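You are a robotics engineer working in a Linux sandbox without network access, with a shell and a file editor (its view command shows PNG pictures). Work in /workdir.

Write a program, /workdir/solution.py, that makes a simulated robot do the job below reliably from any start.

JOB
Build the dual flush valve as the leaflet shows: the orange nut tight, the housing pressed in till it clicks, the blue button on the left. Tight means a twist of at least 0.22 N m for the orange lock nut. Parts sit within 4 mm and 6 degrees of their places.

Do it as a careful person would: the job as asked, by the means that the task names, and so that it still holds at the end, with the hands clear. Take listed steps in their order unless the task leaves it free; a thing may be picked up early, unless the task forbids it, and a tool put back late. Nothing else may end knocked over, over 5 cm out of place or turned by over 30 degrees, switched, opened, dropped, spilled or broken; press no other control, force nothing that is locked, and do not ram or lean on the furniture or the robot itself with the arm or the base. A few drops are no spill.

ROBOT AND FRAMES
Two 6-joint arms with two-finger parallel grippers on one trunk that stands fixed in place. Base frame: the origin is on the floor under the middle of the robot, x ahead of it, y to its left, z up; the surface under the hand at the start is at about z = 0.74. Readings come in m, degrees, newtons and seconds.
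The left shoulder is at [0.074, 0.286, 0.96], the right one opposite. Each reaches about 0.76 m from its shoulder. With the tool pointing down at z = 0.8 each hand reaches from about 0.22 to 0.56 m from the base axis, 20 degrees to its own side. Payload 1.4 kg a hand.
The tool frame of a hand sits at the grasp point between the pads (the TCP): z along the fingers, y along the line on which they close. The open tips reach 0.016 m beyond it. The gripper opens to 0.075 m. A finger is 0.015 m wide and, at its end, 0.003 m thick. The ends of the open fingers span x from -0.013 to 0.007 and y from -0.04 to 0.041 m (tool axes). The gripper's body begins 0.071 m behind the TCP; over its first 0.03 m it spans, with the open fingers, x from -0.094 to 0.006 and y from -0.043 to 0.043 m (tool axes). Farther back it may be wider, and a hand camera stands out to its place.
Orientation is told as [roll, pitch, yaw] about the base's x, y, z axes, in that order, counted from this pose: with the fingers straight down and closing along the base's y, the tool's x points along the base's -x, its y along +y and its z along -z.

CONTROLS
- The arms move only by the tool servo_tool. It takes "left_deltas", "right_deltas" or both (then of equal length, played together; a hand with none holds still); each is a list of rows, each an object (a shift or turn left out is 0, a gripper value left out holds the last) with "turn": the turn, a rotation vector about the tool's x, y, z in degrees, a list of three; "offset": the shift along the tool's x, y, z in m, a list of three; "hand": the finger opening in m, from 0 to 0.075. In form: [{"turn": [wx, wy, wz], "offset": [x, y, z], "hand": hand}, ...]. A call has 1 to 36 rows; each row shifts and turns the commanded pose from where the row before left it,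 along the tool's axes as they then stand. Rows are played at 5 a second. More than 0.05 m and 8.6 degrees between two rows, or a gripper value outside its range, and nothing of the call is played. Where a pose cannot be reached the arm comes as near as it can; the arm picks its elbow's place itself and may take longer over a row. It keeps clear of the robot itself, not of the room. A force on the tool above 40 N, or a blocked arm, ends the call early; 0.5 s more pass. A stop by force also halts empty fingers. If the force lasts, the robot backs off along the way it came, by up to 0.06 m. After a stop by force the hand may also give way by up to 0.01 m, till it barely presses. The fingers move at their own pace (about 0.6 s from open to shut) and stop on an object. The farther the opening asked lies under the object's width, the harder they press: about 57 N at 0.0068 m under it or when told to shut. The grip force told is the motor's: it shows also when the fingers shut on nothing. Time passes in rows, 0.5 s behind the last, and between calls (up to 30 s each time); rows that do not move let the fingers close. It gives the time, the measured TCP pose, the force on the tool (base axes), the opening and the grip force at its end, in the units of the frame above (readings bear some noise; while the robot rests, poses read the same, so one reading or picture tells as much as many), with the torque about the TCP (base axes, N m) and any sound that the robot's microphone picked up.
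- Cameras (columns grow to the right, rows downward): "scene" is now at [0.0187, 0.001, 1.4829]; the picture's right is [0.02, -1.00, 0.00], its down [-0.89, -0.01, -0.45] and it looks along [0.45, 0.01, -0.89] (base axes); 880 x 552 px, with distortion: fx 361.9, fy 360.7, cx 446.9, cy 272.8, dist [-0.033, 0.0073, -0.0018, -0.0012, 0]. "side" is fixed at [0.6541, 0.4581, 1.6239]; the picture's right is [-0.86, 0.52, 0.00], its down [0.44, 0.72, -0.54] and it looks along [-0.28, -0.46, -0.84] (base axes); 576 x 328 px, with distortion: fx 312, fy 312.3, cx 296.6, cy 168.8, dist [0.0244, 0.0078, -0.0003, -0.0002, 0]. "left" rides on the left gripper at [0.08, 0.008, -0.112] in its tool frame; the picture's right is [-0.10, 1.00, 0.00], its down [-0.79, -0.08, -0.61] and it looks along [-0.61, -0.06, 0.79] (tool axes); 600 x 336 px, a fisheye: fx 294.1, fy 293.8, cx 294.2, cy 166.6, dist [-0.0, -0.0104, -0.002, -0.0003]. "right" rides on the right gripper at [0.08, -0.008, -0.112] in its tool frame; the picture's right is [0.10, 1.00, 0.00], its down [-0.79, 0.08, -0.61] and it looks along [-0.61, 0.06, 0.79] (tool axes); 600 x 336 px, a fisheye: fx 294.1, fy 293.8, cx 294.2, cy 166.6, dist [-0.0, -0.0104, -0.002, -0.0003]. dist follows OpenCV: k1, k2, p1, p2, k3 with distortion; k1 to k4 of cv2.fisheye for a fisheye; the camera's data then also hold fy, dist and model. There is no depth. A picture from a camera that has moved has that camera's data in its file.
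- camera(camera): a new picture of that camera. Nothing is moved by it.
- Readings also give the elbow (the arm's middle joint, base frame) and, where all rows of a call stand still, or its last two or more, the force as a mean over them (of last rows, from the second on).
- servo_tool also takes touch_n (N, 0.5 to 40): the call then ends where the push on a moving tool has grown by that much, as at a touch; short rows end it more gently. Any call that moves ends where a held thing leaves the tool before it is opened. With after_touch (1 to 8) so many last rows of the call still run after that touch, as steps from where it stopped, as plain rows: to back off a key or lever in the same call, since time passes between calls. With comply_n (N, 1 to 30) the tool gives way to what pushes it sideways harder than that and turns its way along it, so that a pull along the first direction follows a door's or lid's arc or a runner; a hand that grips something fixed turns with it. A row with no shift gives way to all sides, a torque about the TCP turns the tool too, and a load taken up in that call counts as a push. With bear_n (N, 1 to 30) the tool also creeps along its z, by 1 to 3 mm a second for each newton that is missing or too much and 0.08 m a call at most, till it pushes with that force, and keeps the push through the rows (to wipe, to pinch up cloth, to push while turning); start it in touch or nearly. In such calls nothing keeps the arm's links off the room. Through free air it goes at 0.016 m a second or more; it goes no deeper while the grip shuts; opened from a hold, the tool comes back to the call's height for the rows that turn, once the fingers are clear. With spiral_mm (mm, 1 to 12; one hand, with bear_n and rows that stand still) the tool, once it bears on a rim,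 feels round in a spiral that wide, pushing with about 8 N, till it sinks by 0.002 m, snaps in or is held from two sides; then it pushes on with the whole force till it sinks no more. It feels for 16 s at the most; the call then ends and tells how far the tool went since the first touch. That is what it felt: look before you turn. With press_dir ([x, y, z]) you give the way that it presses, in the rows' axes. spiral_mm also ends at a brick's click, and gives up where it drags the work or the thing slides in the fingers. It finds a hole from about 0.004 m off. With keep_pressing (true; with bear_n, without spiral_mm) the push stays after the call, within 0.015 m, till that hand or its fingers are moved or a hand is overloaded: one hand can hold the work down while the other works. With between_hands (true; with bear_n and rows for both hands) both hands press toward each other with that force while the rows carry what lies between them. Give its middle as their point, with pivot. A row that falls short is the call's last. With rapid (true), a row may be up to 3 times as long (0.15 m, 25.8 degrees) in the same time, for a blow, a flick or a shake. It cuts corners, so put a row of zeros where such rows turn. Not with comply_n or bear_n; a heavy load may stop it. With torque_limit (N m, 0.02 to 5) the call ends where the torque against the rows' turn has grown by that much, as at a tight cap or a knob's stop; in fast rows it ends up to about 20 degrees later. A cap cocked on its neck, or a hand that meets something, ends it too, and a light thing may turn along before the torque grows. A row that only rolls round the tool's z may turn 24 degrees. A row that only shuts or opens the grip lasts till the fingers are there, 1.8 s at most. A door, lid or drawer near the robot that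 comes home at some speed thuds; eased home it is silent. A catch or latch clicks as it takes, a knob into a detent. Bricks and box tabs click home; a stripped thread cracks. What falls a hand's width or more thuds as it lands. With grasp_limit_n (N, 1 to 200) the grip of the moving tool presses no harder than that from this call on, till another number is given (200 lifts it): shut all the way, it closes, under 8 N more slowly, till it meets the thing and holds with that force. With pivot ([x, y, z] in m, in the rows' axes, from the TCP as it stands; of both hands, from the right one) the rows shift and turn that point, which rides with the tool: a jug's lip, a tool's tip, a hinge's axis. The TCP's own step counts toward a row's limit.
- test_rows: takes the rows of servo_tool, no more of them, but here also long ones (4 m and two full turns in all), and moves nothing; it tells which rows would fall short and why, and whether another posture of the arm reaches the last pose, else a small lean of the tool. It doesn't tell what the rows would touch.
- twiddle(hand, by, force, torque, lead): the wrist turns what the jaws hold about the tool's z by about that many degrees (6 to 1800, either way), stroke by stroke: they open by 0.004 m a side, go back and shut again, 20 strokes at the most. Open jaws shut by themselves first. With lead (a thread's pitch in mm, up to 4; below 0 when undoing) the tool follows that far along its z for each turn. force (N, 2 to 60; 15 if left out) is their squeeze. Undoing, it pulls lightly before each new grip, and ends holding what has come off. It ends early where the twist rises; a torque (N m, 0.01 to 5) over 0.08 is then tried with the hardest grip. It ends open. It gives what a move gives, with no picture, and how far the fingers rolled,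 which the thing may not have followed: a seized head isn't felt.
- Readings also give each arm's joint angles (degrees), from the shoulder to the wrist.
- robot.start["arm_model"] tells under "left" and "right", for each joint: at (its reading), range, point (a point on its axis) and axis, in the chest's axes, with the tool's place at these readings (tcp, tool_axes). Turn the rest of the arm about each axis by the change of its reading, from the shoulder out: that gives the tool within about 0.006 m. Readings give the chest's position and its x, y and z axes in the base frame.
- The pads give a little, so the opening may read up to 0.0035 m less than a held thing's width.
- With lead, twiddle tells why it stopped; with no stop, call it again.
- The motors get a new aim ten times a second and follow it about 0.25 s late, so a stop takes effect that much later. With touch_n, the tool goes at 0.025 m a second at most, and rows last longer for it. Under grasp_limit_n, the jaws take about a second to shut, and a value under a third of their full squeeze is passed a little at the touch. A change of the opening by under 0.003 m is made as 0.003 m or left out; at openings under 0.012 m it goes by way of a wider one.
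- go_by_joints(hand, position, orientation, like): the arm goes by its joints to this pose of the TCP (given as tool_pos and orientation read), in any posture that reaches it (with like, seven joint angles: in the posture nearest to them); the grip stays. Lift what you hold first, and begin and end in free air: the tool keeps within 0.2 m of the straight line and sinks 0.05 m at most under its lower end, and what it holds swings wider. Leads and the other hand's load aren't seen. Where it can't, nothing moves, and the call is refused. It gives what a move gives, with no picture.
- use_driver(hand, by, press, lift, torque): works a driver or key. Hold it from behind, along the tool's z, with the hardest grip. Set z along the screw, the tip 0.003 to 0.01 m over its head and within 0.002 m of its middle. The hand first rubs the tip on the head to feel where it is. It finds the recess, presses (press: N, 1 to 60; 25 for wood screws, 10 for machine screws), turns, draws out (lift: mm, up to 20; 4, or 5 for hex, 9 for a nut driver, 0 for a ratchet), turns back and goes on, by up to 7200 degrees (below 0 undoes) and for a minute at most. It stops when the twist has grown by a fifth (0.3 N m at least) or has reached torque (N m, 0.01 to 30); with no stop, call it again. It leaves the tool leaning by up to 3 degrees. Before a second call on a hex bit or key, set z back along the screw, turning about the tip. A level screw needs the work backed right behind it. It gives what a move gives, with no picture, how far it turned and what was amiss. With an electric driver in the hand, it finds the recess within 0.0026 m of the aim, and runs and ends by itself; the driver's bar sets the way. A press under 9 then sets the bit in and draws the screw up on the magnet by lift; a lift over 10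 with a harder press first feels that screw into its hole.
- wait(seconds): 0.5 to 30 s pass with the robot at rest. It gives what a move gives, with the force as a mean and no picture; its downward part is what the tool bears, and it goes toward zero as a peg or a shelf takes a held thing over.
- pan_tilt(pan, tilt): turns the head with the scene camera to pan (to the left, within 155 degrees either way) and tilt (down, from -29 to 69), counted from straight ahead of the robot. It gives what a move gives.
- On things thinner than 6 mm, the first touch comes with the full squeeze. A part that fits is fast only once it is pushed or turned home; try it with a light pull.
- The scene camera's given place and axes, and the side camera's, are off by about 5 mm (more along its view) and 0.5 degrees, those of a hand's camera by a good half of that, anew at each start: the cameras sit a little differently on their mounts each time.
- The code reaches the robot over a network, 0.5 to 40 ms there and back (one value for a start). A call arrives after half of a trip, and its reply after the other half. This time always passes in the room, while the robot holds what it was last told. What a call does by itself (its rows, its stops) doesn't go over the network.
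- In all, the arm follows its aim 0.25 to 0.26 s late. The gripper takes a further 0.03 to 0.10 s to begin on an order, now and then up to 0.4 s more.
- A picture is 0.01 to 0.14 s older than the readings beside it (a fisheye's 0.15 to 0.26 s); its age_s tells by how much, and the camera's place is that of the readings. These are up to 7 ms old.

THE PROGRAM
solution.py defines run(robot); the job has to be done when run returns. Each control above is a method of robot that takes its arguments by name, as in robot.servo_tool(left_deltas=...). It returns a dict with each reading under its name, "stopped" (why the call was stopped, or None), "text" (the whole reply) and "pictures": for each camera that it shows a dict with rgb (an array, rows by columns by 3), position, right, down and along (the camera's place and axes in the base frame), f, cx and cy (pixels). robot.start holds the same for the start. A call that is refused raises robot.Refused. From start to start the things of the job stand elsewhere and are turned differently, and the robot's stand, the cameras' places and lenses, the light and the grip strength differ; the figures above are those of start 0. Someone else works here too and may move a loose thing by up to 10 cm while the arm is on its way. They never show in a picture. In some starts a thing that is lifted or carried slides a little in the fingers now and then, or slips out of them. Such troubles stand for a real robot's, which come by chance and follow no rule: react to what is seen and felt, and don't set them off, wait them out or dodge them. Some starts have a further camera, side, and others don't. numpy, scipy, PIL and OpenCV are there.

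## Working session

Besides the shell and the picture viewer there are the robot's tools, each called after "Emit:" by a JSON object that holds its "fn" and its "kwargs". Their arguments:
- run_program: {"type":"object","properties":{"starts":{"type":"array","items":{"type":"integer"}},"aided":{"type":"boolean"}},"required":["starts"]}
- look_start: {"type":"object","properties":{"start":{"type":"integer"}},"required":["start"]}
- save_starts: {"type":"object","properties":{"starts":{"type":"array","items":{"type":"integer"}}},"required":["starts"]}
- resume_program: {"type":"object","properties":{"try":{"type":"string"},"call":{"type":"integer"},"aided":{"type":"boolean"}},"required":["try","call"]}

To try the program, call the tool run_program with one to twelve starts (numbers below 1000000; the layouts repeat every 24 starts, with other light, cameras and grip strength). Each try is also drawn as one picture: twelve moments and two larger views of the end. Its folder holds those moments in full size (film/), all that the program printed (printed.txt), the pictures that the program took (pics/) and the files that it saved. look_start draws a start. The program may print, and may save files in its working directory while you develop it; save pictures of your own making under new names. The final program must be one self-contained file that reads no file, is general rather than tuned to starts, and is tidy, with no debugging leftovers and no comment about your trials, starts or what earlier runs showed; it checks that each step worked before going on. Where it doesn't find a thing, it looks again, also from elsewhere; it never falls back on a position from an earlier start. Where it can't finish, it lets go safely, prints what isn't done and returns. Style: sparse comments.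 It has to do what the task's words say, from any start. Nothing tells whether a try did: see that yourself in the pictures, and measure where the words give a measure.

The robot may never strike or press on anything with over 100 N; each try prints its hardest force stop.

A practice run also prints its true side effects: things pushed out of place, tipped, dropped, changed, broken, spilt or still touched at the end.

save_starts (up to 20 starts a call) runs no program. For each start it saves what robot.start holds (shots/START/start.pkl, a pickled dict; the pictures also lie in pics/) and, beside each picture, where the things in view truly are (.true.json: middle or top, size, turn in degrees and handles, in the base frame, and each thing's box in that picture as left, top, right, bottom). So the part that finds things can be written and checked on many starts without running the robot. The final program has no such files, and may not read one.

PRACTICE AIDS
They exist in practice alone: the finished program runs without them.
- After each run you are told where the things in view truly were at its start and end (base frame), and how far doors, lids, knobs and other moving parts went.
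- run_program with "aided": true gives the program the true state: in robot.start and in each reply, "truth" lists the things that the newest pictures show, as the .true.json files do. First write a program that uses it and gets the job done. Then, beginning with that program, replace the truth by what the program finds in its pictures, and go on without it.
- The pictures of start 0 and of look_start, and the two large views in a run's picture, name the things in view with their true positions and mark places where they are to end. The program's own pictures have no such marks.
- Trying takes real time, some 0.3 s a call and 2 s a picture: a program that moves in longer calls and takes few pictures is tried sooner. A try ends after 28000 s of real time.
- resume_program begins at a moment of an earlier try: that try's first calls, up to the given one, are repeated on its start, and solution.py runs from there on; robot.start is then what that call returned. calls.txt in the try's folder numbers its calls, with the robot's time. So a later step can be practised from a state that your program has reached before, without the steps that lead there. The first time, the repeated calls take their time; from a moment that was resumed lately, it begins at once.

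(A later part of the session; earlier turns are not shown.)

```bash
cd /workdir && cat src/b_vision.py
```

```text
# ---------------------------------------------------------------- edge models

BRIGHT = np.ones(3) / np.sqrt(3)
ANY = np.zeros(3)


def ticks(a, b):
    return np.linspace(a, b, int(np.clip((b - a) / 8 + 2, 2, 16)))


def outside(beyond):
    return np.linalg.norm(np.maximum(beyond, 0), axis=1) + np.minimum(beyond.max(1), 0)


class Shape:
    """Solids that hide things and edges to look for; given in mm, kept in m.

    An edge's hint is the change of colour met on crossing it outward. The skin is a set of points
    on the outside, the core one inside the material.
    """

    def __init__(self):
        self.tubes, self.hulls, self.walls, self.edges, self.fillets = [], [], [], [], []
        self.skin = self.core = np.zeros((0, 3))

    def circle(self, radius, z, at=(0, 0), hint=ANY):
        a = np.linspace(0, 2 * np.pi, int(np.clip(4 * radius, 20, 64)), endpoint=False)
        out = np.c_[np.cos(a), np.sin(a), 0 * a]
        self._add(out * radius + (*at, z), np.cross(UP, out), out, hint)
        return self

    def line(self, a, b, out=UP, hint=ANY, step=2.5):
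        a, b = np.array(a, float), np.array(b, float)
        n = max(2, int(np.linalg.norm(b - a) / step))
        self._add(a + (b - a) * ((np.arange(n) + 0.5) / n)[:, None], unit(b - a), np.array(out, float), hint)
        return self

    def rect(self, half_x, half_y, z, at=(0, 0), hint=ANY, step=2.5, trim=1.0):
        for s in (-1, 1):
            x, y = at[0] + s * half_x, at[1] + s * half_y
            self.line((x, at[1] - half_y + trim, z), (x, at[1] + half_y - trim, z), (s, 0, 0), hint, step)
            self.line((at[0] - half_x + trim, y, z), (at[0] + half_x - trim, y, z), (0, s, 0), hint, step)
        return self

    def wall(self, radius, z0, z1, at=(0, 0), hint=ANY):
        n = int(np.clip((z1 - z0) / 1.5, 2, 30))
        z = z0 + (z1 - z0) * (np.arange(n) + 0.5) / n
        self.walls.append((np.array(at) * MM, radius * MM, z * MM, hint))
        return self

    def tube(self, outer, z0, z1, bore=0.0, at=(0, 0)):
        self.tubes.append(np.array([*at, bore, outer, z0, z1]) * MM)
        self._cover([(*at, z) + outer * heading(a) for z in ticks(z0, z1) for a in np.arange(16) * np.pi / 8])
        return self

    def block(self, half_x, half_y, z0, z1, at=(0, 0)):
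        """A box with all its edges."""
        for x in (-half_x, half_x):
            for y in (-half_y, half_y):
                self.line((at[0] + x, at[1] + y, z0 + 1), (at[0] + x, at[1] + y, z1 - 1), (x, y, 0))
        return self.rect(half_x, half_y, z0, at).rect(half_x, half_y, z1, at).box(half_x, half_y, z0, z1, at)

    def rounded(self, half_x, half_y, z0, z1, radius):
        """The outline of a box with rounded edges."""
        half = np.array([half_x, half_y, (z1 - z0) / 2]) - radius
        for turn, signs in product(range(3), product((-1, 1), repeat=2)):
            along, *faces = np.roll(np.eye(3), turn, 0) * np.r_[1, signs][:, None]
            for share in np.linspace(-1, 1, int(half @ along / 0.9) + 1):
                point = half * (share * along + sum(faces)) + UP * (z0 + z1) / 2
                self.fillets.append(np.r_[point * MM, along, faces[0], faces[1], radius * MM])
        return self

    def box(self, half_x, half_y, z0, z1, at=(0, 0)):
        self._cover([(at[0] + x, at[1] + y, z)
                     for x in ticks(-half_x, half_x) for y in ticks(-half_y, half_y) for z in (z0, z1)])
        return self.hull([(1, 0, 0, at[0] + half_x), (-1, 0, 0, half_x - at[0]), (0, 1, 0, at[1] + half_y),
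                          (0, -1, 0, half_y - at[1]), (0, 0, 1, z1), (0, 0, -1, -z0)])

    def hull(self, planes):
        """A solid in which a x + b y + c z <= d for each plane (a, b, c, d)."""
        planes = np.array(planes, float)
        self.hulls.append(planes / np.linalg.norm(planes[:, :3], axis=1, keepdims=True) * (1, 1, 1, MM))
        return self

    def filled(self, xs, ys, zs):
        self.core = np.vstack([self.core, np.array(list(product(xs, ys, zs))) * MM])
        return self

    def filled_ring(self, radius, *zs):
        for a in np.arange(12) * np.pi / 6:
            self.filled([radius * np.cos(a)], [radius * np.sin(a)], zs)
        return self

    def _cover(self, points):
        self.skin = np.vstack([self.skin, np.array(points) * MM])
        self.middle = (self.skin.min(0) + self.skin.max(0)) / 2
        self.radius = np.linalg.norm(self.skin - self.middle, axis=1).max()

    def _add(self, points, along, out, hint):
        self.edges.append(np.hstack([points * MM] + [np.broadcast_to(v, points.shape) for v in (along, out, hint)]))

    def outline(self, eye):
        """Rows of point, tangent, outward direction and hint, as seen from eye."""
        rows = list(self.edges)
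        for at, radius, z, hint in self.walls:
            to_eye = eye[:2] - at
            turn = np.arccos(min(1.0, radius / max(np.linalg.norm(to_eye), 1e-9)))
            for s in (-1, 1):
                out = heading(np.arctan2(to_eye[1], to_eye[0]) + s * turn)
                row = np.tile(np.r_[at + radius * out[:2], 0, UP, out, hint], (len(z), 1))
                row[:, 2] = z
                rows.append(row)
        if self.fillets:
            points, along, first, second, radius = np.hsplit(np.array(self.fillets), (3, 6, 9, 12))
            out = unit(np.cross(along, points - eye))
            out *= np.sign((out * first).sum(1, keepdims=True))
            rows.append(np.hstack([points + radius * out, along, out, 0 * out])[(out * second).sum(1) > 0])
        return np.vstack(rows)

    def hides(self, eye, points, grow):
        """Which points lie behind this shape's solids, these grown by so much."""
        ray = points - eye
        ray = np.where(np.abs(ray) < 1e-9, 1e-9, ray)
        hidden = np.zeros(len(points), bool)
        for planes in self.hulls:
            rate = ray @ planes[:, :3].T + 1e-12
            t = (planes[:, 3] + grow - planes[:, :3] @ eye) / rate
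            hidden |= np.where(rate < 0, t, 0).max(1, initial=0) < np.where(rate > 0, t, 1).min(1, initial=1)
        for x, y, bore, outer, z0, z1 in self.tubes:
            a, b = (z0 - grow - eye[2]) / ray[:, 2], (z1 + grow - eye[2]) / ray[:, 2]
            t0, t1 = np.maximum(np.minimum(a, b), 0), np.minimum(np.maximum(a, b), 1)
            start, flat = eye[:2] - (x, y), ray[:, :2]
            nearest = np.clip(-(flat @ start) / (flat ** 2).sum(1), t0, np.maximum(t0, t1))
            r = [np.linalg.norm(start + flat * t[:, None], axis=1) for t in (nearest, t0, t1)]
            hidden |= (t0 < t1) & (r[0] < outer + grow) & (np.maximum(r[1], r[2]) > bore - grow)
        return hidden

    def distance(self, points):
        """About how far each point lies outside the solids."""
        nearest = np.full(len(points), np.inf)
        for planes in self.hulls:
            beyond = points @ planes[:, :3].T - planes[:, 3]
            nearest = np.minimum(nearest, outside(beyond))
        for x, y, bore, outer, z0, z1 in self.tubes:
            r, z = np.hypot(points[:, 0] - x, points[:, 1] - y), points[:, 2]
            nearest = np.minimum(nearest, outside(np.c_[r - outer, (bore or -1) - r, z0 - z, z - z1]))
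        return nearest


class Picture:
    def __init__(self, data):
        self.data = data
        self.rgb = cv2.GaussianBlur(np.asarray(data["rgb"], np.float32), (0, 0), 0.5)
        self.focal = np.array([data["f"], data.get("fy", data["f"])])
        self.centre = np.array([data["cx"], data["cy"]])
        self.dist = np.array(data.get("dist", np.zeros(5)), float)
        self.fisheye = data.get("model") == "fisheye"
        u, _, vt = np.linalg.svd(np.array([data["right"], data["down"], data["along"]], float).T)
        self.told = pose(data["position"], u @ vt)
        self.arm = self.width = self.mount = self.camera = self.clear = self.inner = self.edges = self.tints = None
        self.free = np.zeros(self.rgb.shape[:2], np.uint8)
        self.free[3:-3, 3:-3] = 1
        if self.fisheye:
            v, u = np.indices(self.free.shape)
            self.free[np.hypot(u - self.centre[0], v - self.centre[1]) > 0.99 * data["f"]] = 0

    def project(self, points):
        k = self.dist
        r = np.maximum(np.hypot(points[..., 0], points[..., 1]), 1e-9)
        if self.fisheye:
            a = np.arctan2(r, points[..., 2])
            b = np.minimum(a * a, 2.5)
            flat = points[..., :2] * (a * (1 + b * (k[0] + b * (k[1] + b * (k[2] + b * k[3])))) / r)[..., None]
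        else:
            x, y = (points[..., i] / np.maximum(points[..., 2], 1e-3) for i in (0, 1))
            b = np.minimum(x * x + y * y, 3.0)
            g = 1 + b * (k[0] + b * (k[1] + b * k[4]))
            flat = np.stack([x * g + 2 * k[2] * x * y + k[3] * (b + 2 * x * x),
                             y * g + 2 * k[3] * x * y + k[2] * (b + 2 * y * y)], -1)
        return flat * self.focal + self.centre

    def rays(self, pixels):
        pixels = np.asarray(pixels, float).reshape(-1, 1, 2)
        k = np.array([[self.focal[0], 0, self.centre[0]], [0, self.focal[1], self.centre[1]], [0, 0, 1]])
        flat = (cv2.fisheye if self.fisheye else cv2).undistortPoints(pixels, k, self.dist).reshape(-1, 2)
        return unit(np.c_[flat, np.ones(len(flat))])

    def shows(self, pixels, mask=None):
        mask = self.free if mask is None else mask
        u = np.clip(np.rint(pixels[..., 0]), 0, mask.shape[1] - 1).astype(int)
        v = np.clip(np.rint(pixels[..., 1]), 0, mask.shape[0] - 1).astype(int)
        return mask[v, u] > 0

    def colours(self, pixels):
        flat = pixels.reshape(-1, 2).astype(np.float32)
        grid = np.resize(flat, (len(flat) // 256 + 1, 256, 2))
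        values = cv2.remap(self.rgb, grid[..., 0], grid[..., 1], cv2.INTER_CUBIC, borderMode=cv2.BORDER_REPLICATE)
        return values.reshape(-1, 3)[:len(flat)].reshape(*pixels.shape[:-1], 3)


class Term:
    """A shape in a picture; place(x) is its pose in the camera's frame for the unknowns x."""

    def __init__(self, picture, shape, place, screens=(), mask=None, weight=1.0, thing=None):
        self.picture, self.shape, self.place = picture, shape, place
        self.screens, self.mask, self.weight, self.thing = screens, mask, weight, thing

    def in_view(self, points, x):
        """The pixels of these points of the shape, and which of them nothing else hides."""
        points = apply(self.place(x), points)
        pixels = self.picture.project(points)
        keep = self.picture.shows(pixels, self.mask) & (points[:, 2] > 0.01)
        for shape, place, grow in self.screens:
            back = inv(place(x))
            keep[keep] = ~shape.hides(back[:3, 3], apply(back, points[keep]), grow)
        return pixels, keep

    def sample(self, x):
        t = self.place(x)
        eye = inv(t)[:3, 3]
        rows = self.shape.outline(eye)
        rows = rows[~self.shape.hides(eye, rows[:, :3], -0.25 * MM)]
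        pixels, keep = self.in_view(rows[:, :3], x)
        rows, pixels = rows[keep], pixels[keep]
        along, out = (self.picture.project(apply(t, rows[:, :3] + 1e-4 * rows[:, i:i + 3])) - pixels for i in (3, 6))
        normal = unit(along)[:, ::-1] * (1, -1)
        normal *= np.where((normal * out).sum(1) < 0, -1, 1)[:, None]
        self.points, self.hints, self.pixels, self.normal = rows[:, :3], rows[:, 9:], pixels, normal
        return len(rows)

    def slopes(self, x, basis):
        """How far each sample moves along its normal for each column of basis, in pixels."""
        moved = np.array([apply(self.place(x + 0.01 * b), self.points) for b in basis.T])
        return ((self.picture.project(moved) - self.pixels) * self.normal).sum(2).T / 0.01

    def peaks(self, reach):
        """For each half pixel along the normals: where the best edge near it lies, and its strength."""
        s = np.arange(-2 * reach - 2, 2 * reach + 3) / 2
        line = self.pixels[:, None] + self.normal[:, None] * s[:, None]
        along = (self.normal[:, ::-1] * (1, -1))[:, None]
        colour = sum(self.picture.colours(line + along * k) for k in (-1.2, 0, 1.2)) / 3
        slope = colour[:, 2:] - colour[:, :-2]
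        size = np.where(self.hints.any(1)[:, None], np.einsum("nsc,nc->ns", slope, self.hints),
                        np.linalg.norm(slope, axis=2))
        before, here, after = size[:, :-2], size[:, 1:-1], size[:, 2:]
        floor = 3.0 + 0.03 * colour[:, 2:-2].mean(2)
        peak = (here >= before) & (here > after) & (here > floor) & self.picture.shows(line[:, 2:-2], self.mask)
        spot = s[2:-2] + 0.25 * np.clip((before - after) / np.minimum(before - 2 * here + after, -1e-6), -1, 1)
        strength = np.where(peak, (here - floor) / (np.maximum(here, floor) + floor), 0)
        return spot, strength


def nearest_edges(spot, strength, width):
    """Tables over the half pixels: the edge that draws most there, and how strongly."""
    grid = (np.arange(spot.shape[1]) - spot.shape[1] // 2) / 2
    order = np.argsort(-strength, axis=1)[:, :10]
    spot, strength = np.take_along_axis(spot, order, 1), np.take_along_axis(strength, order, 1)
    draw = strength[:, None] / (1 + ((spot[:, None] - grid[:, None]) / width) ** 2)
    best = draw.argmax(2)
    return np.take_along_axis(spot, best, 1), np.take_along_axis(strength, best, 1)


class Fit:
    """Finds the unknowns that lay the terms' edges on those of their pictures.

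    The prior has mean 0 and the covariance spread @ spread.T; a vector means its diagonal.
    """

    NOISE = 1.2

    def __init__(self, terms, spread, tries=150, start=None):
        self.terms = terms
        self.basis = np.diag(spread)[:, np.asarray(spread) > 0] if np.ndim(spread) == 1 else spread
        self.z = np.zeros(self.basis.shape[1]) if start is None else np.linalg.lstsq(self.basis, start, None)[0]
        self.info = np.eye(len(self.z))
        self.support = self.score = 0.0
        self.counts, self.supports = [0] * len(terms), [0.0] * len(terms)
        if tries:
            self._round(None, (4.0, 2.0, 1.0), tries)
        for reach, widths in ((5, (1.5, 1.0)), (3, (0.8,)), (3, (0.7,))):
            self._round(reach, widths, 1)
        self.x = self.basis @ self.z
        self.cov = self.basis @ inv(self.info) @ self.basis.T

    def count(self, *things, picture=None, weights=1):
        chosen = [term.thing in things and picture in (None, term.picture) for term in self.terms]
        return (np.array(self.counts) * weights)[chosen].sum()

    def backing(self, *things, picture=None):
        """How well the pictures show these things' edges where they were laid, from 0 to 1."""
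        return self.count(*things, picture=picture, weights=self.supports) / max(self.count(*things, picture=picture), 1)

    def _round(self, reach, widths, tries):
        x = self.basis @ self.z
        self.counts = [term.sample(x) for term in self.terms]
        live = [term for term, n in zip(self.terms, self.counts) if n]
        if not live:
            return
        slopes = np.vstack([term.slopes(x, self.basis) for term in live])
        weight = np.concatenate([np.full(len(term.pixels), term.weight) for term in live]) / self.NOISE ** 2
        if reach is None:
            reach = int(np.clip(2.5 * np.percentile(np.linalg.norm(slopes, axis=1), 85) + 3, 4, 45))
        spot, strength = (np.vstack(part) for part in zip(*(term.peaks(reach) for term in live)))
        steps = np.random.default_rng(0).normal(size=(tries, len(self.z))) * np.linspace(0, 1.3, tries)[:, None]
        rows = np.arange(len(slopes))
        for width in widths:
            where, power = nearest_edges(spot, strength, width)
            for turn in range(6):
                shift = steps @ slopes.T
                index = np.clip(np.rint(2 * shift).astype(int) + 2 * reach, 0, 4 * reach)
                miss = where[rows, index] - shift
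                near = 1 / (1 + (miss / width) ** 2)
                draw = power[rows, index] * near
                if turn == 5:
                    break
                w = draw * near * weight
                info = (slopes.T * w[:, None]) @ slopes + np.eye(len(self.z))
                pull = (w * miss) @ slopes - steps - self.z
                steps = steps + np.linalg.solve(info, pull[..., None])[..., 0]
            gain = draw @ weight * max(width, 1.0) ** 2 - ((steps + self.z) ** 2).sum(1)
            order = np.argsort(-gain)
            steps = steps[order[:max(1, len(steps) // 2)]]
        best = order[0]
        self.z, self.info, self.score = self.z + steps[0], info[best], gain[best]
        self.support = draw[best].mean()
        self.miss, self.draw = miss[best], draw[best]
        self.supports = [d.mean() if len(d) else 0.0 for d in np.split(draw[best], np.cumsum(self.counts)[:-1])]
```

```bash
cd /workdir && cat src/d_arm.py src/f_find.py
```

```text
# ---------------------------------------------------------------- soft arms

LIMITS = np.radians([[-148, 173], [-88, 118], [14, 175], [-88, 88], [2, 178], [-118, 118]])
SPARE = np.radians([3, 3, 11, 3, 3, 3])
STIFFNESS = np.array([80.0, 80.0, 80.0, 10.0, 10.0, 10.0])
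LAG = np.radians([0.25, 1.0, 0.65, 0.6, 0.6, 0.6])
SCATTER = np.radians([0.05, 0.18, 0.3, 0.12, 0.07, 0.08])
OPEN = 0.075
LINKS = 15

# An arm's error state: joint offsets, sag, nudges of its base and of its tool, and play in the joints.
ERRORS = 27
OFFSET, SAG, BASE, TIP, PLAY = slice(0, 6), slice(6, 9), slice(9, 15), slice(15, 21), slice(21, ERRORS)
PLAY_SPREAD = np.radians([0.15, 0.15, 0.15, 0.25, 0.25, 0.25])
ARM_SPREAD = np.r_[np.radians([0.7, 0.7, 0.8, 2.5, 2.2, 2.2, 1.5, 1.5, 1.5]),
                   np.repeat([2 * MM, 0.5 * DEG, 1 * MM, 0.3 * DEG], 3), PLAY_SPREAD]
TRIMMED_AT = np.radians([0, 15, 90, 75, 90, 0])


def pose_read(reply, hand):
    turn = Rotation.from_euler("xyz", reply[hand + "_orientation"], degrees=True).as_matrix()
    return pose(reply[hand + "_tool_pos"], turn @ DOWN)


def row_between(a, b):
    step = inv(a) @ b
    return {"offset": step[:3, 3].round(4).tolist(), "turn": np.degrees(rotvec(step[:3, :3])).round(2).tolist()}


class Arm:
    """Keeps the commanded joint angles, and a model of where the tool truly is at given readings."""

    def __init__(self, robot, hand, error):
        self.robot, self.hand, self.error = robot, hand, error
        self.other = self.parent = self.held = None
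        self.clicked = False
        self.read(robot.start)
        self.aim = self.q_seen = self.q
        self.lags, self.bias = np.array([LAG, LAG]), np.zeros(6)
        self.ordered = pose_read(robot.start, hand)
        self.opening = OPEN
        self.told_mount = inv(pose_read(robot.start, hand)) @ Picture(robot.start["pictures"][hand]).told
        self.mount = self.told_mount

    def read(self, reply):
        self.q = inverse(self.hand, pose_read(reply, self.hand))
        if self.q is None:
            self.q = np.radians(np.delete(reply[self.hand + "_joint angles"], 2))
        self.width = reply[self.hand + "_grip_width"]
        self.force = np.array(reply[self.hand + "_contact_force"])
        self.torque = np.array(reply[self.hand + "_wrist_torque"])
        self.clicked |= "heard: snap" in reply.get("text", "")

    def bend(self, q, error):
        pitch = np.cumsum(q[1:4])
        reach = np.array([0.264 * np.sin(pitch[0]), 0.252 * np.sin(pitch[1] - 0.24), 0.15 * np.sin(pitch[2])])
        sag = np.r_[0, error[SAG] * np.cumsum(reach[::-1])[::-1], 0, 0]
        return error[OFFSET] + sag + error[PLAY]

    def prior(self):
        """The errors' covariance. In one posture the offsets hardly move the tool from where it is read."""
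        root = np.diag(ARM_SPREAD)
        bends = np.array([self.bend(TRIMMED_AT, error) for error in root[:BASE.start]])
        root[BASE][:3, :BASE.start] = -self.jacobian(np.zeros(3), TRIMMED_AT)[:3] @ bends.T
        return root @ root.T

    def base(self):
        shoulder = pose((0.06, 0.3 * SIDE[self.hand], 0.96))
        return nudge(shoulder, self.error[BASE]) @ inv(shoulder)

    def true(self, q):
        return self.base() @ forward(self.hand, q + self.bend(q, self.error)) @ nudge(HERE, self.error[TIP])

    def solve(self, tool, spare=1.0):
        """The readings at which the tool is truly at this pose with some travel to spare, or None."""
        links = inverse(self.hand, inv(self.base()) @ tool @ inv(nudge(HERE, self.error[TIP])))
        if links is None:
            return None
        q = links - self.bend(links - self.bend(links, self.error), self.error)
        return q if np.all((q > LIMITS[:, 0] + spare * SPARE) & (q < LIMITS[:, 1] - spare * SPARE)) else None

    def headroom(self, tool, height):
        """How much of this height the tool can rise from that pose."""
        return next((h for h in np.arange(height, 0, -5 * MM) if self.solve(raised(tool, h)) is not None), 0)

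    @property
    def pose(self):
        return self.true(self.q)

    def jacobian(self, point, q=None):
        tool, points, axes = linkage(self.hand, self.q if q is None else q)
        return np.hstack([np.cross(axes, apply(tool, point) - points), axes]).T

    def balls(self, q, width):
        """Rows of centre and radius that outline the gripper and the arm."""
        gripper = gripper_balls(round(width / MM))
        _, joints, axes = linkage(self.hand, q + self.bend(q, self.error))
        links = [np.linspace(joints[i], joints[i + 1], n)[1:] for i, n in ((1, 7), (2, 7), (3, 3))]
        links = apply(self.base(), np.vstack(links + [joints[4] + 0.04 * SIDE[self.hand] * axes[4]]))
        return np.vstack([np.c_[apply(self.true(q), gripper[:, :3]), gripper[:, 3]], np.c_[links, [0.055] * LINKS]])

    def command(self, aims, rest=3, **options):
        aims = [np.clip(q, LIMITS[:, 0] + 0.3 * DEG, LIMITS[:, 1] - 0.3 * DEG) for q in aims]
        rows, last = [], self.aim
        for aim in aims:
            step = gap(forward(self.hand, aim), forward(self.hand, last))
            n = int(max(np.linalg.norm(step[:3]) / 0.04, np.linalg.norm(step[3:]) / (7 * DEG))) + 1
            for q in np.linspace(last, aim, n + 1)[1:]:
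                rows.append(row_between(self.ordered, forward(self.hand, q)))
                self.ordered = self.ordered @ pose(rows[-1]["offset"], rot(np.radians(rows[-1]["turn"])))
            last = aim
        rows += [{}] * rest
        rows[0] = {**rows[0], "hand": self.opening}
        for i in range(0, len(rows), 36):
            try:
                reply = self.robot.servo_tool(**{self.hand + "_deltas": rows[i:i + 36]}, **options)
            except self.robot.Refused as refusal:
                self.reset()
                raise Trouble(str(refusal)) from refusal
            self.read(reply)
            self.other.read(reply)
            if reply["stopped"] or "out of reach" in reply["text"] or "leant on" in reply["text"]:
                self.reset()
                raise Trouble("the %s arm was held up: %s" % (self.hand, reply["stopped"] or "no room"))
        self.aim = last
        return reply

    def reset(self):
        """Makes the present pose the commanded one."""
        self.aim, self.ordered, self.bias = self.q, forward(self.hand, self.q), np.zeros(6)
        angles = Rotation.from_matrix(self.ordered[:3, :3] @ DOWN).as_euler("xyz", degrees=True)
        try:
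            self.read(self.robot.go_by_joints(hand=self.hand, position=self.ordered[:3, 3].tolist(), orientation=angles.tolist(),
                                              like=np.insert(np.degrees(self.q), 2, 0).tolist()))
        except self.robot.Refused as refusal:
            print("The %s arm keeps its last command: %s" % (self.hand, refusal))

    def lag(self, way):
        return np.where(way < 0, -self.lags[0], self.lags[1])

    def learn(self, moved):
        """Notes how far the joints that moved through free air trail their aims."""
        lead = self.aim - self.q
        for way, lags in zip((-1, 1), self.lags):
            seen = np.clip(way * lead, 0.5 * LAG, 2 * LAG)
            lags += 0.4 * (way * moved > 0.2 * DEG) * (seen - lags)

    def follow(self, path, rest=4, bias=None, **options):
        """Goes through these readings, aiming ahead of each joint by its friction and, to press, by bias."""
        lead, last, aims = np.clip(self.aim - self.bias - self.q, -1.5 * LAG, 1.5 * LAG), self.q, []
        moved, pressing = np.zeros(6), bias is not None
        biases = np.linspace(self.bias, bias if pressing else np.zeros(6), len(path) + 1)[1:]
        for q, self.bias in zip(path, biases):
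            moves = np.abs(q - last) > 0.15 * DEG
            lead = np.where(moves, self.lag(q - last), lead)
            moved = np.where(moves, q - last + moved * (moved * (q - last) > 0), moved)
            last = np.where(moves, q, last)
            aims.append(q + lead + self.bias)
        reply = self.command(aims, rest, **options)
        if not pressing:
            self.learn(moved * (np.abs(moved) > 0.8 * DEG))
        return reply

    def glide(self, goal, frame, step=10 * MM, push=None, **options):
        """Takes a frame that rides on the tool straight to goal, pressing down there with push newtons."""
        start = self.pose @ frame
        way = gap(goal, start)
        rows = int(max(np.linalg.norm(way[:3]) / step, np.linalg.norm(way[3:]) / (6 * DEG))) + 2
        path = [self.solve(nudge(start, way * share) @ inv(frame), 0) for share in np.linspace(0, 1, rows + 1)[1:]]
        if any(q is None for q in path):
            raise Trouble("the way is out of reach")
        bias = None if push is None else -push * self.jacobian(frame[:3, 3], path[-1])[2] / STIFFNESS
        return self.follow(path, bias=bias, **options)

    def rise(self, height):
        height = self.headroom(self.pose, height)
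        if height:
            self.glide(raised(self.pose, height), HERE)

    def relax(self):
        self.bias = np.zeros(6)
        self.command(np.linspace(self.aim, self.q, 4)[1:])

    def trim(self, goal, frame, weights):
        """One small step that brings the frame riding on the tool nearer to goal, by as few joints as will do."""
        miss = weights @ gap(goal, self.pose @ frame)
        slopes = weights @ self.jacobian(frame[:3, 3])
        before, lead, best = self.q, self.aim - self.q, (np.inf, None)
        for code in range(1, 64):
            use = (code >> np.arange(6) & 1) > 0
            step = np.zeros(6)
            part = slopes[:, use]
            step[use] = np.linalg.solve(part.T @ part + np.eye(use.sum()) / (3 * DEG) ** 2, part.T @ miss)
            slack = np.clip(1 - lead / self.lag(step), 0, 1)
            noise = use * SCATTER * (1 + 0.5 * slack) * np.linalg.norm(slopes, axis=0)
            best = min(best, (np.sum((miss - slopes @ step) ** 2) + np.sum(noise ** 2), code, step))
        step = best[2]
        lag = self.lag(step)
        self.command([np.where(step != 0, self.q + step + lag * np.maximum(lead / lag + 0.05, 0.9), self.aim)])
        self.learn(self.q - before)

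    def settle(self, goal, frame, weights, tries=6):
        for _ in range(tries):
            if self.miss(goal, frame, weights) < 1:
                return
            self.trim(goal, frame, weights)

    def miss(self, goal, frame, weights):
        miss = weights @ gap(goal, self.pose @ frame)
        return max(np.hypot(*miss[:2]), abs(miss[2]), np.hypot(*miss[3:5]), abs(miss[5]))

    def set_fingers(self, opening, rest=6, **options):
        self.opening = float(np.clip(opening, 0, OPEN))
        return self.command([self.aim], rest, **options)


def within(sideways, height, lean, yaw):
    """Weights for misses of a pose, from what is allowed in mm and degrees."""
    return np.diag(1 / np.array([sideways * MM, sideways * MM, height * MM, lean * DEG, lean * DEG, yaw * DEG]))
# ---------------------------------------------------------------- finding loose parts

TILE = 40 * MM
TILES = [np.array([x, y, 0]) * TILE for x in np.arange(-6, 5) + 0.25 for y in np.arange(-13, 14)]
SPOTS = np.array([(x, y, 0) for x in np.arange(-4.5, 5) for y in np.arange(-4.5, 5)]) * TILE / 10
BOARD_MIDDLE, BOARD_HALF = np.array([MAT_X, 0]) * MM, np.array([0.150, 0.390])


def ground(points):
    """The height of table, board or outlet plate under these points, in the board's frame."""
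    on_board, on_plate = (np.abs(points[..., :2] - BOARD_MIDDLE) < BOARD_HALF), np.abs(points[..., :2]) < (0.055, 0.075)
    return np.where(on_board.all(-1), STRIP[2] * MM * on_plate.all(-1), TABLE_Z - BOARD_Z)


def resting(shape, turn, spots):
    """The spots raised so that the shape, turned so, stands on the ground there."""
    skin = shape.skin @ turn.T
    skin = skin[skin[:, 2] < skin[:, 2].min() + 10 * MM]
    return spots + UP * ((ground(spots[:, None] + skin) - skin[:, 2]).max(1) - spots[:, 2])[:, None]


def tints(picture):
    """Masks of the colours that parts have, judged against the mat."""
    mat = np.array([(x, y, 0) for x in np.arange(-0.14, 0.11, 0.02) for y in np.arange(-0.36, 0.37, 0.02)])
    pixels = picture.project(apply(inv(picture.camera), mat))
    seen = picture.colours(pixels)[picture.shows(pixels, picture.clear)]
    level = np.percentile(seen, 40, axis=0) + 1 if len(seen) > 20 else np.array([46.0, 42.0, 38.0])
    rgb = picture.rgb * (level.mean() / level) + 6
    r, g, b = np.moveaxis(rgb, 2, 0)
    grey = rgb.min(2) > 0.74 * rgb.max(2)
    return {"red": (r > 2.2 * g) & (r > 2.2 * b), "orange": (r > 1.4 * g) & (r > 2.3 * b) & (g > 1.3 * b),
            "green": (g > 1.3 * r) & (g > 1.3 * b), "blue": (b > 1.5 * r) & (b > 1.25 * g),
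            "grey": grey, "pale": grey & (g > 1.7 * level.mean())}


def edge_maps(picture):
    """For eight directions, how much more of an edge than usual runs near each pixel."""
    dx, dy = (cv2.Sobel(picture.rgb, cv2.CV_32F, *order) / 8 for order in ((1, 0), (0, 1)))
    floor, whole = 2.5 + 0.03 * picture.rgb.mean(2), np.sqrt((dx ** 2 + dy ** 2).sum(2))
    v, u = np.indices(whole.shape, np.float32)
    maps = []
    for c, s in zip(np.cos(np.arange(8) * np.pi / 8).tolist(), np.sin(np.arange(8) * np.pi / 8).tolist()):
        size = np.linalg.norm(c * dx + s * dy, axis=2)
        beside = np.maximum(*(cv2.remap(size, u + k * c, v + k * s, cv2.INTER_LINEAR) for k in (-1, 1)))
        edge = np.maximum(size - floor, 0) / (size + floor) * (size >= beside) * (size > 0.9 * whole)
        edge = cv2.GaussianBlur(cv2.dilate(np.sqrt(edge), np.ones((3, 3), np.uint8)), (0, 0), 0.8)
        maps.append((edge - 0.7 * cv2.blur(edge, (25, 25)) - 0.1) * picture.inner)
    return np.array(maps, np.float16)


def prepare(picture):
    """Marks what the picture shows beside its own gripper, and in which colours."""
    v, u = np.mgrid[1:picture.free.shape[0]:3, 1:picture.free.shape[1]:3]
    far = apply(picture.mount, picture.rays(np.c_[u.ravel(), v.ravel()]))
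    hidden = gripper_solid(round(picture.width / MM)).hides(picture.mount[:3, 3], far, 2 * MM).reshape(u.shape)
    picture.clear = picture.free * (1 - cv2.resize(hidden.astype(np.uint8), picture.free.shape[::-1]))
    picture.tints = {name: cv2.dilate(mask.astype(np.uint8), np.ones((2, 2), np.uint8)) * picture.clear
                     for name, mask in tints(picture).items()}
    return picture


def mask_board(picture):
    """Leaves out the board's own edges, which could pass for a part's."""
    corners = np.array([(1, 1), (-1, 1), (-1, -1), (1, -1), (1, 1)]) * BOARD_HALF + BOARD_MIDDLE
    rim = np.vstack([np.linspace(a, b, 1500) for a, b in zip(corners, corners[1:])])
    points = np.vstack([np.c_[rim, np.full(len(rim), z)] for z in np.linspace(TABLE_Z - BOARD_Z, 0, 4)])
    marks = np.zeros_like(picture.clear)
    marks[pixel_index(picture, picture.project(apply(inv(picture.camera), points)))] = 1
    picture.inner = picture.clear * (1 - cv2.dilate(marks, np.ones((7, 7), np.uint8)))
    picture.edges = edge_maps(picture)
    return picture


@lru_cache(None)
def template(shape, direction):
    """Some of the shape's edge points, and as many a little farther along, as seen from that direction."""
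    eye = shape.middle + 0.35 * unit(np.array(direction, float))
    rows = shape.outline(eye)
    rows = rows[~shape.hides(eye, rows[:, :3], -0.25 * MM)]
    rows = rows[np.linspace(0, len(rows) - 1, min(len(rows), 80)).astype(int)]
    return np.vstack([rows[:, :3], rows[:, :3] + 1e-4 * rows[:, 3:6], shape.core]), len(rows)


def pixel_index(picture, pixels):
    height, width = picture.free.shape
    return np.clip(pixels[..., 1] + 0.5, 0, height - 1).astype(int), np.clip(pixels[..., 0] + 0.5, 0, width - 1).astype(int)


def tint_share(part, pictures, place):
    """The share of the part's material that has its colour, if it stands at this place."""
    hits = seen = 0
    for picture in pictures:
        index = pixel_index(picture, picture.project(apply(inv(picture.camera) @ place, part.shape.core)))
        hits, seen = hits + picture.tints[part.tint][index].sum(), seen + picture.clear[index].sum()
    return hits / (seen + 1)


def trust(fit, part):
    """How well edges and colour show the part where the fit has laid it."""
    hits = seen = 1
    for term in fit.terms:
        if term.thing is part:
            pixels, keep = term.in_view(part.shape.core, fit.x)
            mask = term.picture.tints["grey" if part.tint == "pale" else part.tint]
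            hits, seen = hits + mask[pixel_index(term.picture, pixels[keep])].sum(), seen + keep.sum()
    return fit.backing(part) * (0.3 + 0.7 * hits / seen) * min(fit.count(part) / 30, 1)


def views_of(pictures, point, most=5):
    """The pictures that show this point from nearest."""
    views = []
    for picture in pictures:
        seen = apply(inv(picture.camera), point)
        if np.linalg.norm(seen) < 0.55 and picture.shows(picture.project(seen), picture.clear):
            views.append((np.linalg.norm(seen), len(views), picture))
    return [view[2] for view in sorted(views)[:most]]


def attitudes(part, tile, rests):
    """The ways in which the part may lie on this tile."""
    beyond = np.abs(tile[:2] - BOARD_MIDDLE) - BOARD_HALF
    edge = np.eye(3)[beyond.argmax()] * np.sign(tile[beyond.argmax()])
    leans = [0, 11, 22] if abs(beyond.max()) < 0.6 * TILE + 15 * MM else [0]
    for rest in map(rot, np.radians(rests)):
        if part.symmetry == ROUND and abs(rest[2, 2]) > 0.99:
            yaws = [0]
        else:
            period = 2 * np.pi / (part.symmetry if abs(rest[2, 2]) > 0.99 else 1)
            yaws = np.linspace(0, period, int(period * part.shape.radius / (7 * MM)) + 1, endpoint=False)
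        for yaw, lean in product(yaws, leans):
            yield rot(np.cross(UP, edge) * lean * DEG) @ rot(UP * yaw) @ rest


def scan(part, tile, turn, views):
    """The spot on a tile at which the part, turned so, matches best."""
    spots = resting(part.shape, turn, tile + SPOTS - turn @ part.shape.middle)
    base, score = pose(spots.mean(0), turn), 0
    for picture in views:
        seen = inv(picture.camera) @ base
        points, n = template(part.shape, tuple(np.rint(5 * unit(inv(seen)[:3, 3] - part.shape.middle))))
        pixels = picture.project(apply(seen, points))
        along = pixels[n:2 * n] - pixels[:n]
        bins = np.rint(np.arctan2(along[:, 0], -along[:, 1]) * 8 / np.pi).astype(int) % 8
        middles = picture.project(apply(inv(picture.camera), np.vstack([base[:3, 3], spots]) + turn @ part.shape.middle))
        shifts = (middles[1:] - middles[0])[:, None]
        score += picture.edges[(bins, *pixel_index(picture, pixels[:n] + shifts))].mean(1, dtype=float)
        index = pixel_index(picture, pixels[2 * n:] + shifts)
        score += 0.3 * (picture.tints[part.tint][index] - 0.8 * picture.clear[index]).mean(1)
    return score.max() / (len(views) + 1), pose(spots[score.argmax()], turn)


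def refine(part, place, pictures, known, grounded=True):
    """The pose near place that fits best, and how convincing it is."""
    def seen(i, at):
        return lambda x: inv(views[i].camera @ pose(x[6 + 3 * i:][:3])) @ at(x)

    def here(x):
        return nudge(place, x[:6])

    views = views_of(pictures, apply(place, part.shape.middle))
    if not views:
        return 0.0, place
    terms = [Term(picture, part.shape, seen(i, here), [(s, seen(i, lambda x, t=t: t), MM) for s, t in known],
                  picture.inner, thing=part) for i, picture in enumerate(views)]
    sizes = spread(place @ pose(part.shape.middle), (3, 3, 3, 5, 5, 5), place[:3, 3])
    fit = Fit(terms, block_diag(sizes, np.eye(3 * len(views)) * 0.8 * MM), 50)
    found = here(fit.x)
    afloat = grounded * abs(resting(part.shape, found[:3, :3], found[None, :3, 3])[0, 2] - found[2, 3])
    weight = fit.count(part) / (fit.count(part) + 40) / (1 + (afloat / (12 * MM)) ** 2)
    return fit.backing(part) * tint_share(part, views, found) * weight, found


def overlaps(shape, place, known):
    core = apply(place, shape.core)
    return any((other.distance(apply(inv(at), core)) < 0).mean() > 0.15 for other, at in known)


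def search(part, pictures, known, rests, tiles=TILES):
    """The part's most convincing place in the board's frame; known lists the shapes and places of other things."""
    guesses = []
    for tile in tiles:
        views = views_of(pictures, tile + 10 * MM * UP, 4)
        column = (tile + 1.5 * SPOTS)[:, None] + np.outer(np.linspace(-6, 22, 5) * MM, UP)
        votes = [p.tints[part.tint][pixel_index(p, p.project(apply(inv(p.camera), column)))] for p in views]
        if views and (np.mean(votes, axis=0) > 0.6).sum() > 5:
            guesses += [scan(part, tile, turn, views) for turn in attitudes(part, tile, rests)]
    tried, results = [], [(0.0, None)]
    for _, place in sorted(guesses, key=lambda guess: -guess[0])[:200]:
        ends = apply(place, part.shape.middle + np.outer([-1, 1], part.shape.middle * UP))
        if all(np.abs(ends - other).max() > 9 * MM for other in tried) and not overlaps(part.shape, place, known):
            tried.append(ends)
            results.append(refine(part, place, pictures, known))
            if len(tried) == 6:
                break
    return max(results, key=lambda result: result[0])
```

```bash
cd /workdir && cat dev/debug.py && cat dev/l.sh dev/rp.py dev/ed.py && ls runs | tail -14
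```

```text
import pickle as _pk, time as _time, traceback as _tb, os as _os, base64 as _b64
np.set_printoptions(precision=2,suppress=True,linewidth=220)
_LOG=[]; _REC=[]; _S={'n':0,'job':None,'truth':{},'depth':0,'clock':0,'t0':_time.time()}
_TN={'red valve seal':'red seal','green valve float':'green float','blue valve float':'blue float','float cage':'cage','orange lock nut':'orange nut','valve bridge':'bridge','blue push button':'blue button','green push button':'green button','bridge leg':'leg','flush valve outlet':'outlet'}
def log(*a):
    with open('log.txt','a') as f: f.write('%4d %4.0fs '%(_S['n'],_S['clock'])+' '.join(str(x) for x in a)+'\n')
def _mm(v): return np.asarray(v)/np.array([MM]*3+[DEG]*3)[:len(v)]
class _Proxy:
    def __init__(s,r): s._r=r; s.start=r.start; s.Refused=r.Refused
    def __getattr__(s,k):
        f=getattr(s._r,k)
        def g(**kw):
            r=f(**kw); _S['n']+=1;
            if k=='go_by_joints': log('RESET',kw['hand'])
            _S['clock']=r.get('clock',_S['clock']); t=r.get('text','')
            if _S['clock']>3800: raise RuntimeError('time cap')
            extra=[l for l in t.split('\n') if l and not l.startswith(('stops so far','clock','left_','right_','chest','head pan','left joints allow','right joints allow'))]
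            if k!='camera' and (r.get('stopped') or extra): log('REPLY',r.get('stopped'),' / '.join(extra)[:400])
            if k=='camera' and r.get('truth'): _S['truth']=r['truth']
            return r
        return g
def _wrap(cls,name,after=None,before=None):
    f=getattr(cls,name)
    def g(self,*a,**k):
        if before: before(self,*a,**k)
        r=f(self,*a,**k)
        if after: after(self,r,*a,**k)
        return r
    setattr(cls,name,g)
def _rel(p):
    t=inv(_S['job'].scene.outlet.pose)@p.pose
    return np.r_[t[:3,3]/MM,t[:2,2]/DEG,yaw_of(t)/DEG].round(1)
def _true(p):
    T=_S['truth']; o=[t for t in T if 'outlet' in t['name']]
    c=[t for t in T if _TN.get(t['name'],t['name']) in p.name]
    if not o or not c: return ''
    e=apply(inv(_S['job'].scene.outlet.pose)@p.pose,p.shape.middle)/MM
    v=[((np.array(t['centre'])-(*o[0]['centre'][:2],BOARD_Z))/MM,t) for t in c]; v,t=min(v,key=lambda x:np.linalg.norm(x[0]-e))
    return 'true mid %s tilt %s yaw %s err %s'%(v.round(0),t['tilt'],t['yaw'],(e-v).round(1))
def _overlay(fit):
    ims=[]
    for pic in dict.fromkeys(t.picture for t in fit.terms):
        ts=[t for t in fit.terms if t.picture is pic]; sc=3
        im=cv2.resize((255*(np.asarray(pic.data['rgb'])/255.)**.7).astype(np.uint8),None,fx=sc,fy=sc,interpolation=cv2.INTER_CUBIC)
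        for k,t in enumerate(ts):
            if t.sample(fit.x):
                for u,v in t.pixels[::2]: cv2.circle(im,(int(((u+.5)*sc-.5)*16),int(((v+.5)*sc-.5)*16)),10,[(0,255,255),(255,0,255),(255,255,0),(0,255,0)][k%4],-1,cv2.LINE_AA,4)
        t=ts[min(2,len(ts)-1)]; u,v=pic.project(apply(t.place(fit.x),t.shape.middle)); w,h=240,200
        u=int(np.clip(u-w/2,0,600-w))*sc; v=int(np.clip(v-h/2,0,336-h))*sc
        ims.append(im[v:v+h*sc,u:u+w*sc][::-1,::-1])
    cv2.imwrite('o%04d.jpg'%_S['n'],np.hstack(ims)[...,::-1])
def _acc(self,r,fit):
    pics=list(dict.fromkeys(t.picture for t in fit.terms)); free=[t for t in fit.poses if isinstance(t,Part)]
    log('  fit',' '.join('%s B%d/%.2f O%d/%.2f'%(p.arm.hand[0],fit.count(self.board,picture=p),fit.backing(self.board,picture=p),fit.count(self.outlet,picture=p),fit.backing(self.outlet,picture=p)) for p in pics),'z %.1f'%np.linalg.norm(fit.z[:18]),'zp %.1f'%np.linalg.norm(fit.z[18:]))
    for t in free: log('      ',t.name,'%d/%.2f/%.2f'%(fit.count(t),fit.backing(t),trust(fit,t)),_rel(t),_true(t))
    if free: _overlay(fit)
    _REC.append(('fit',_S['n'],[(None,p.arm.hand,p.arm.q.copy(),p.width) for p in pics],_state(_S['job'])))
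def _fit(self,fit,pictures,free=None,tries=60):
    if tries==250: log('  wide',*['%s %.2f'%(t.name,trust(fit,t)) for t in free])
_wrap(Scene,'fit',_fit); _wrap(Scene,'accept',_acc)
_wrap(Scene,'mend',lambda s,r,p,a:log('  MEND',p.arm.hand,'%.2f'%a,r))
_wrap(Scene,'sight',lambda s,r,p:log('  SIGHT',p.arm.hand,r))
_wrap(Eyes,'digest',lambda j,r,*a,**k:r and log('  MISSING',*[p.name for p in r]))
_wrap(Scene,'fit_mount',lambda s,r,a,p:log('mount',a.hand,r,_mm(gap(a.mount,a.told_mount))))
def _cmd(a,r,*x,**k):
    _REC.append(('cmd',_S['n'],a.hand,a.aim.copy(),a.q.copy(),a.force,a.torque,a.width))
_wrap(Arm,'command',_cmd)
_wrap(Arm,'glide',lambda a,r,goal,frame,*x,**k:log('  glide',a.hand,'miss',_mm(gap(a.pose@frame,goal)).round(1),_rel(a.held) if a.held else '','F',a.force,'push',x[1] if len(x)>1 else k.get('push','')))
_wrap(Arm,'settle',lambda a,r,goal,frame,w,*x,**k:log('  settle',_S['n']-_S['n0'],'%.1f'%a.miss(goal,frame,w),_mm(gap(a.pose@frame,goal)).round(1)),lambda *a,**k:_S.update(n0=_S['n']))
_wrap(Arm,'set_fingers',lambda a,r,o,*x,**k:log('  fingers',a.hand,round(o/MM,1),'->',round(a.width/MM,1),r[a.hand+'_grasp_force']))
def _ident(j,r,*a):
    for p in j.parts: log('   ',p.name,*((_rel(p),_true(p)) if p.parent else [None]))
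_wrap(Eyes,'identify',_ident)
_search=search
def search(part,pictures,known,rests,*a,**k):
    t=_time.time(); r=_search(part,pictures,known,rests,*a,**k); log('  search',part.name,len(rests),'%.2f'%r[0],None if r[1] is None else (r[1][:3,3]/MM).round(0),'%.0fs'%(_time.time()-t)); return r
def _show(x):
    if isinstance(x,Part): return x.name
    if isinstance(x,Arm): return x.hand
    if isinstance(x,float): return '%.4f'%x
    if isinstance(x,np.ndarray) and x.shape==(4,4): return '[%s az %.0f t %.0f]'%(x[:3,3].round(3),np.arctan2(-x[0,1],x[1,1])/DEG,np.arctan2(-x[2,0],-x[2,2])/DEG)
    return ''
for _c in (Fitter,Job):
  for _n,_f in list(vars(_c).items()):
    if callable(_f) and _n not in('watch','__init__','persist','build'): _wrap(_c,_n,None,lambda j,*a,_n=_n,**k:log(_n.upper(),*map(_show,a)))
_wrap(Eyes,'survey',None,lambda j:log('SURVEY'))
_wrap(Fitter,'plunge',lambda j,r,p,*a:log('  plunged',_rel(p),'F',p.parent.force))
_wrap(Fitter,'align',lambda j,r,p,t,g:log('  aligned',_mm(gap(p.pose,t(g))).round(1)))
_wrap(Job,'stroke',lambda j,r,n,a,ang,sq,idle:log('  twists',np.round(r,2),'idle %.2f'%np.median(idle),'level %.1f'%(n.level/MM),'outlet yaw %.1f'%(j.scene.state[-1]/DEG)))
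_wrap(Job,'install',lambda j,r,p,a:log('DONE',p.name,_rel(p),'off %.1f'%(j.scene.misplaced(p)/MM),_true(p),'cpu %.0f real %.0f'%(_time.process_time(),_time.time()-_S['t0'])))
def _state(j):
    sc=j.scene; all_=sc.anchors+sc.parts
    return dict(state=sc.state.copy(),cov=sc.cov.copy(),arms=[dict(mount=a.mount,told_mount=a.told_mount,aim=a.aim,ordered=a.ordered,opening=a.opening,q_seen=a.q_seen,q=a.q,width=a.width,lags=a.lags.copy(),bias=a.bias) for a in sc.arms],
        parts=[(all_.index(p.parent) if p.parent else None,None if p.local is None else p.local.copy(),p.pressed) for p in sc.parts],n=_S['n'],extra={k:v for k,v in vars(j).items() if isinstance(v,(bool,int,float,str))})
def _restore(j,d):
    sc=j.scene; sc.state[:]=d['state']; sc.cov=d['cov']; sc.blind=False; j.lost=set(); _S['n']=d['n']; vars(j).update(d.get('extra',{}))
    for a,x in zip(sc.arms,d['arms']): vars(a).update(x)
    for p,(i,l,pr) in zip(sc.parts,d['parts']):
        p.parent,p.local,p.pressed=(None if i is None else (sc.anchors+sc.parts)[i]),l,pr
        if i in(0,1): sc.arms[i].held=p
def _check(j,*a,**k): _pk.dump(_state(j),open('ck%04d.pkl'%_S['n'],'wb')); log('CHECKPOINT')
for _n in('install','tighten'): _wrap(Job,_n,None,_check)
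_init=Eyes.__init__
def _init2(self,robot): _init(self,robot); _S['job']=self
Eyes.__init__=_init2
_Tinit=Trouble.__init__
Trouble.__init__=lambda s,*a:(log('TROUBLE',*a),_Tinit(s,*a))[1]
_run=run; _CK=None; _main=None
def run(robot):
    robot=_Proxy(robot); t=_time.time()
    try:
        if _CK:
            robot.start={**robot.start,'pictures':{h:robot.camera(camera=h)['pictures'][h] for h in HANDS}}
            job=Job(robot); _restore(job,_pk.loads(_b64.b64decode(_CK))); _S['n']+=2; _main(job)
        elif _main: _main(Job(robot))
        else: _run(robot)
    except Exception:
        log(_tb.format_exc()); print(_tb.format_exc()[-400:])
    log('END real %.0fs cpu %.0f'%(_time.time()-t,_time.process_time())); _pk.dump(_REC,open('rec.pkl','wb'))
#!/bin/bash
# l.sh RUN from to [grep -v pattern]
awk -v a=${2:-0} -v b=${3:-99999} '($1+0>=a && $1+0<=b)' /workdir/runs/$1/log.txt | grep -v "CHECKP\|^$\|${4:-XXXX}" | sed 's/  */ /g; s/\[ /[/g; s/\. /  /g; s/\.\]/]/g; s/-0 /0 /g; s/  */ /g; s/ [0-9]*s / /; s/true mid/T/; s/ push $//; s/glide \(left\|right\) miss/g/' | cut -c1-${W:-150}
"""Offline replay: Run('021_start11').at(51) -> job, pictures (state after that fit)."""
exec(open('/workdir/dev/vis.py').read())
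from PIL import Image
_src=open('/workdir/dev/debug.py').read(); _S={}
exec(_src[_src.index('def _state(j)'):_src.index('def _check(')])
def loadpic(f):
    x=json.load(open(f)); x['rgb']=np.array(Image.open(f[:-5]+'.png').convert('RGB')); return x
def rel(job,p):
    t=inv(job.scene.outlet.pose)@p.pose
    return np.r_[t[:3,3]/MM,t[:2,2]/DEG,yaw_of(t)/DEG].round(1)
class Run:
    start=pickle.load(open('/workdir/shots/0/start.pkl','rb'))
    def __init__(s,name):
        s.d='/workdir/runs/'+name; s.rec=pickle.load(open(s.d+'/rec.pkl','rb'))
        calls=[int(l.split()[0]) for l in open(s.d+'/calls.txt') if 'camera' in l]
        files=sorted((f for f in glob.glob(s.d+'/pics/*.json') if '/000_' not in f and 'true' not in f),key=lambda f:int(f.split('/')[-1].split('_')[0]))
        s.files=dict(zip(calls,files)); s.fits={r[1]:r for r in s.rec if r[0]=='fit' and r[2]}
    def at(s,n):
        _,_,ps,state=s.fits[n]; job=Job(s); _restore(job,pickle.loads(pickle.dumps(state))); pics=[]
        for _,h,q,w in ps:
            k=max(c for c,f in s.files.items() if c<=n and f.endswith(h+'.json')); p=Picture(loadpic(s.files[k])); arm=job.arms[HANDS.index(h)]
            p.arm,p.width,p.mount=arm,w,arm.mount; p.camera=inv(job.scene.board.pose)@arm.pose@arm.mount; pics.append(prepare(p))
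        return job,pics
    def cmds(s,a,b):
        for r in s.rec:
            if r[0]=='cmd' and a<=r[1]<=b: print(r[1],r[2][0],'aim',(r[3]/DEG).round(1),'q',(r[4]/DEG).round(1),'F',r[5],'w %.1f'%(r[7]/MM))
def show(fit,thing,pic,w=120,h=100,sc=5,dots=True):
    ts=[t for t in fit.terms if t.picture is pic and t.thing is thing]; t=ts[0]
    u,v=pic.project(apply(t.place(fit.x),t.shape.middle))
    if not dots: t=Term(pic,t.shape,lambda x:pose((0,0,-1))); ts=[t]
    return draw(ts,fit.x,sc,(u,v,w,h))[::-1,::-1]
def edit(p,*pairs):
    p='/workdir/'+p; s=open(p).read()
    for a,b in zip(pairs[::2],pairs[1::2]):
        assert s.count(a)==1,(a,s.count(a))
        s=s.replace(a,b)
    open(p,'w').write(s)
021_start5
021_start7
022_start24
022_start26
022_start27
022_start28
022_start29
022_start31
022_start37
022_start41
022_start42
022_start43
022_start44
022_start47
```

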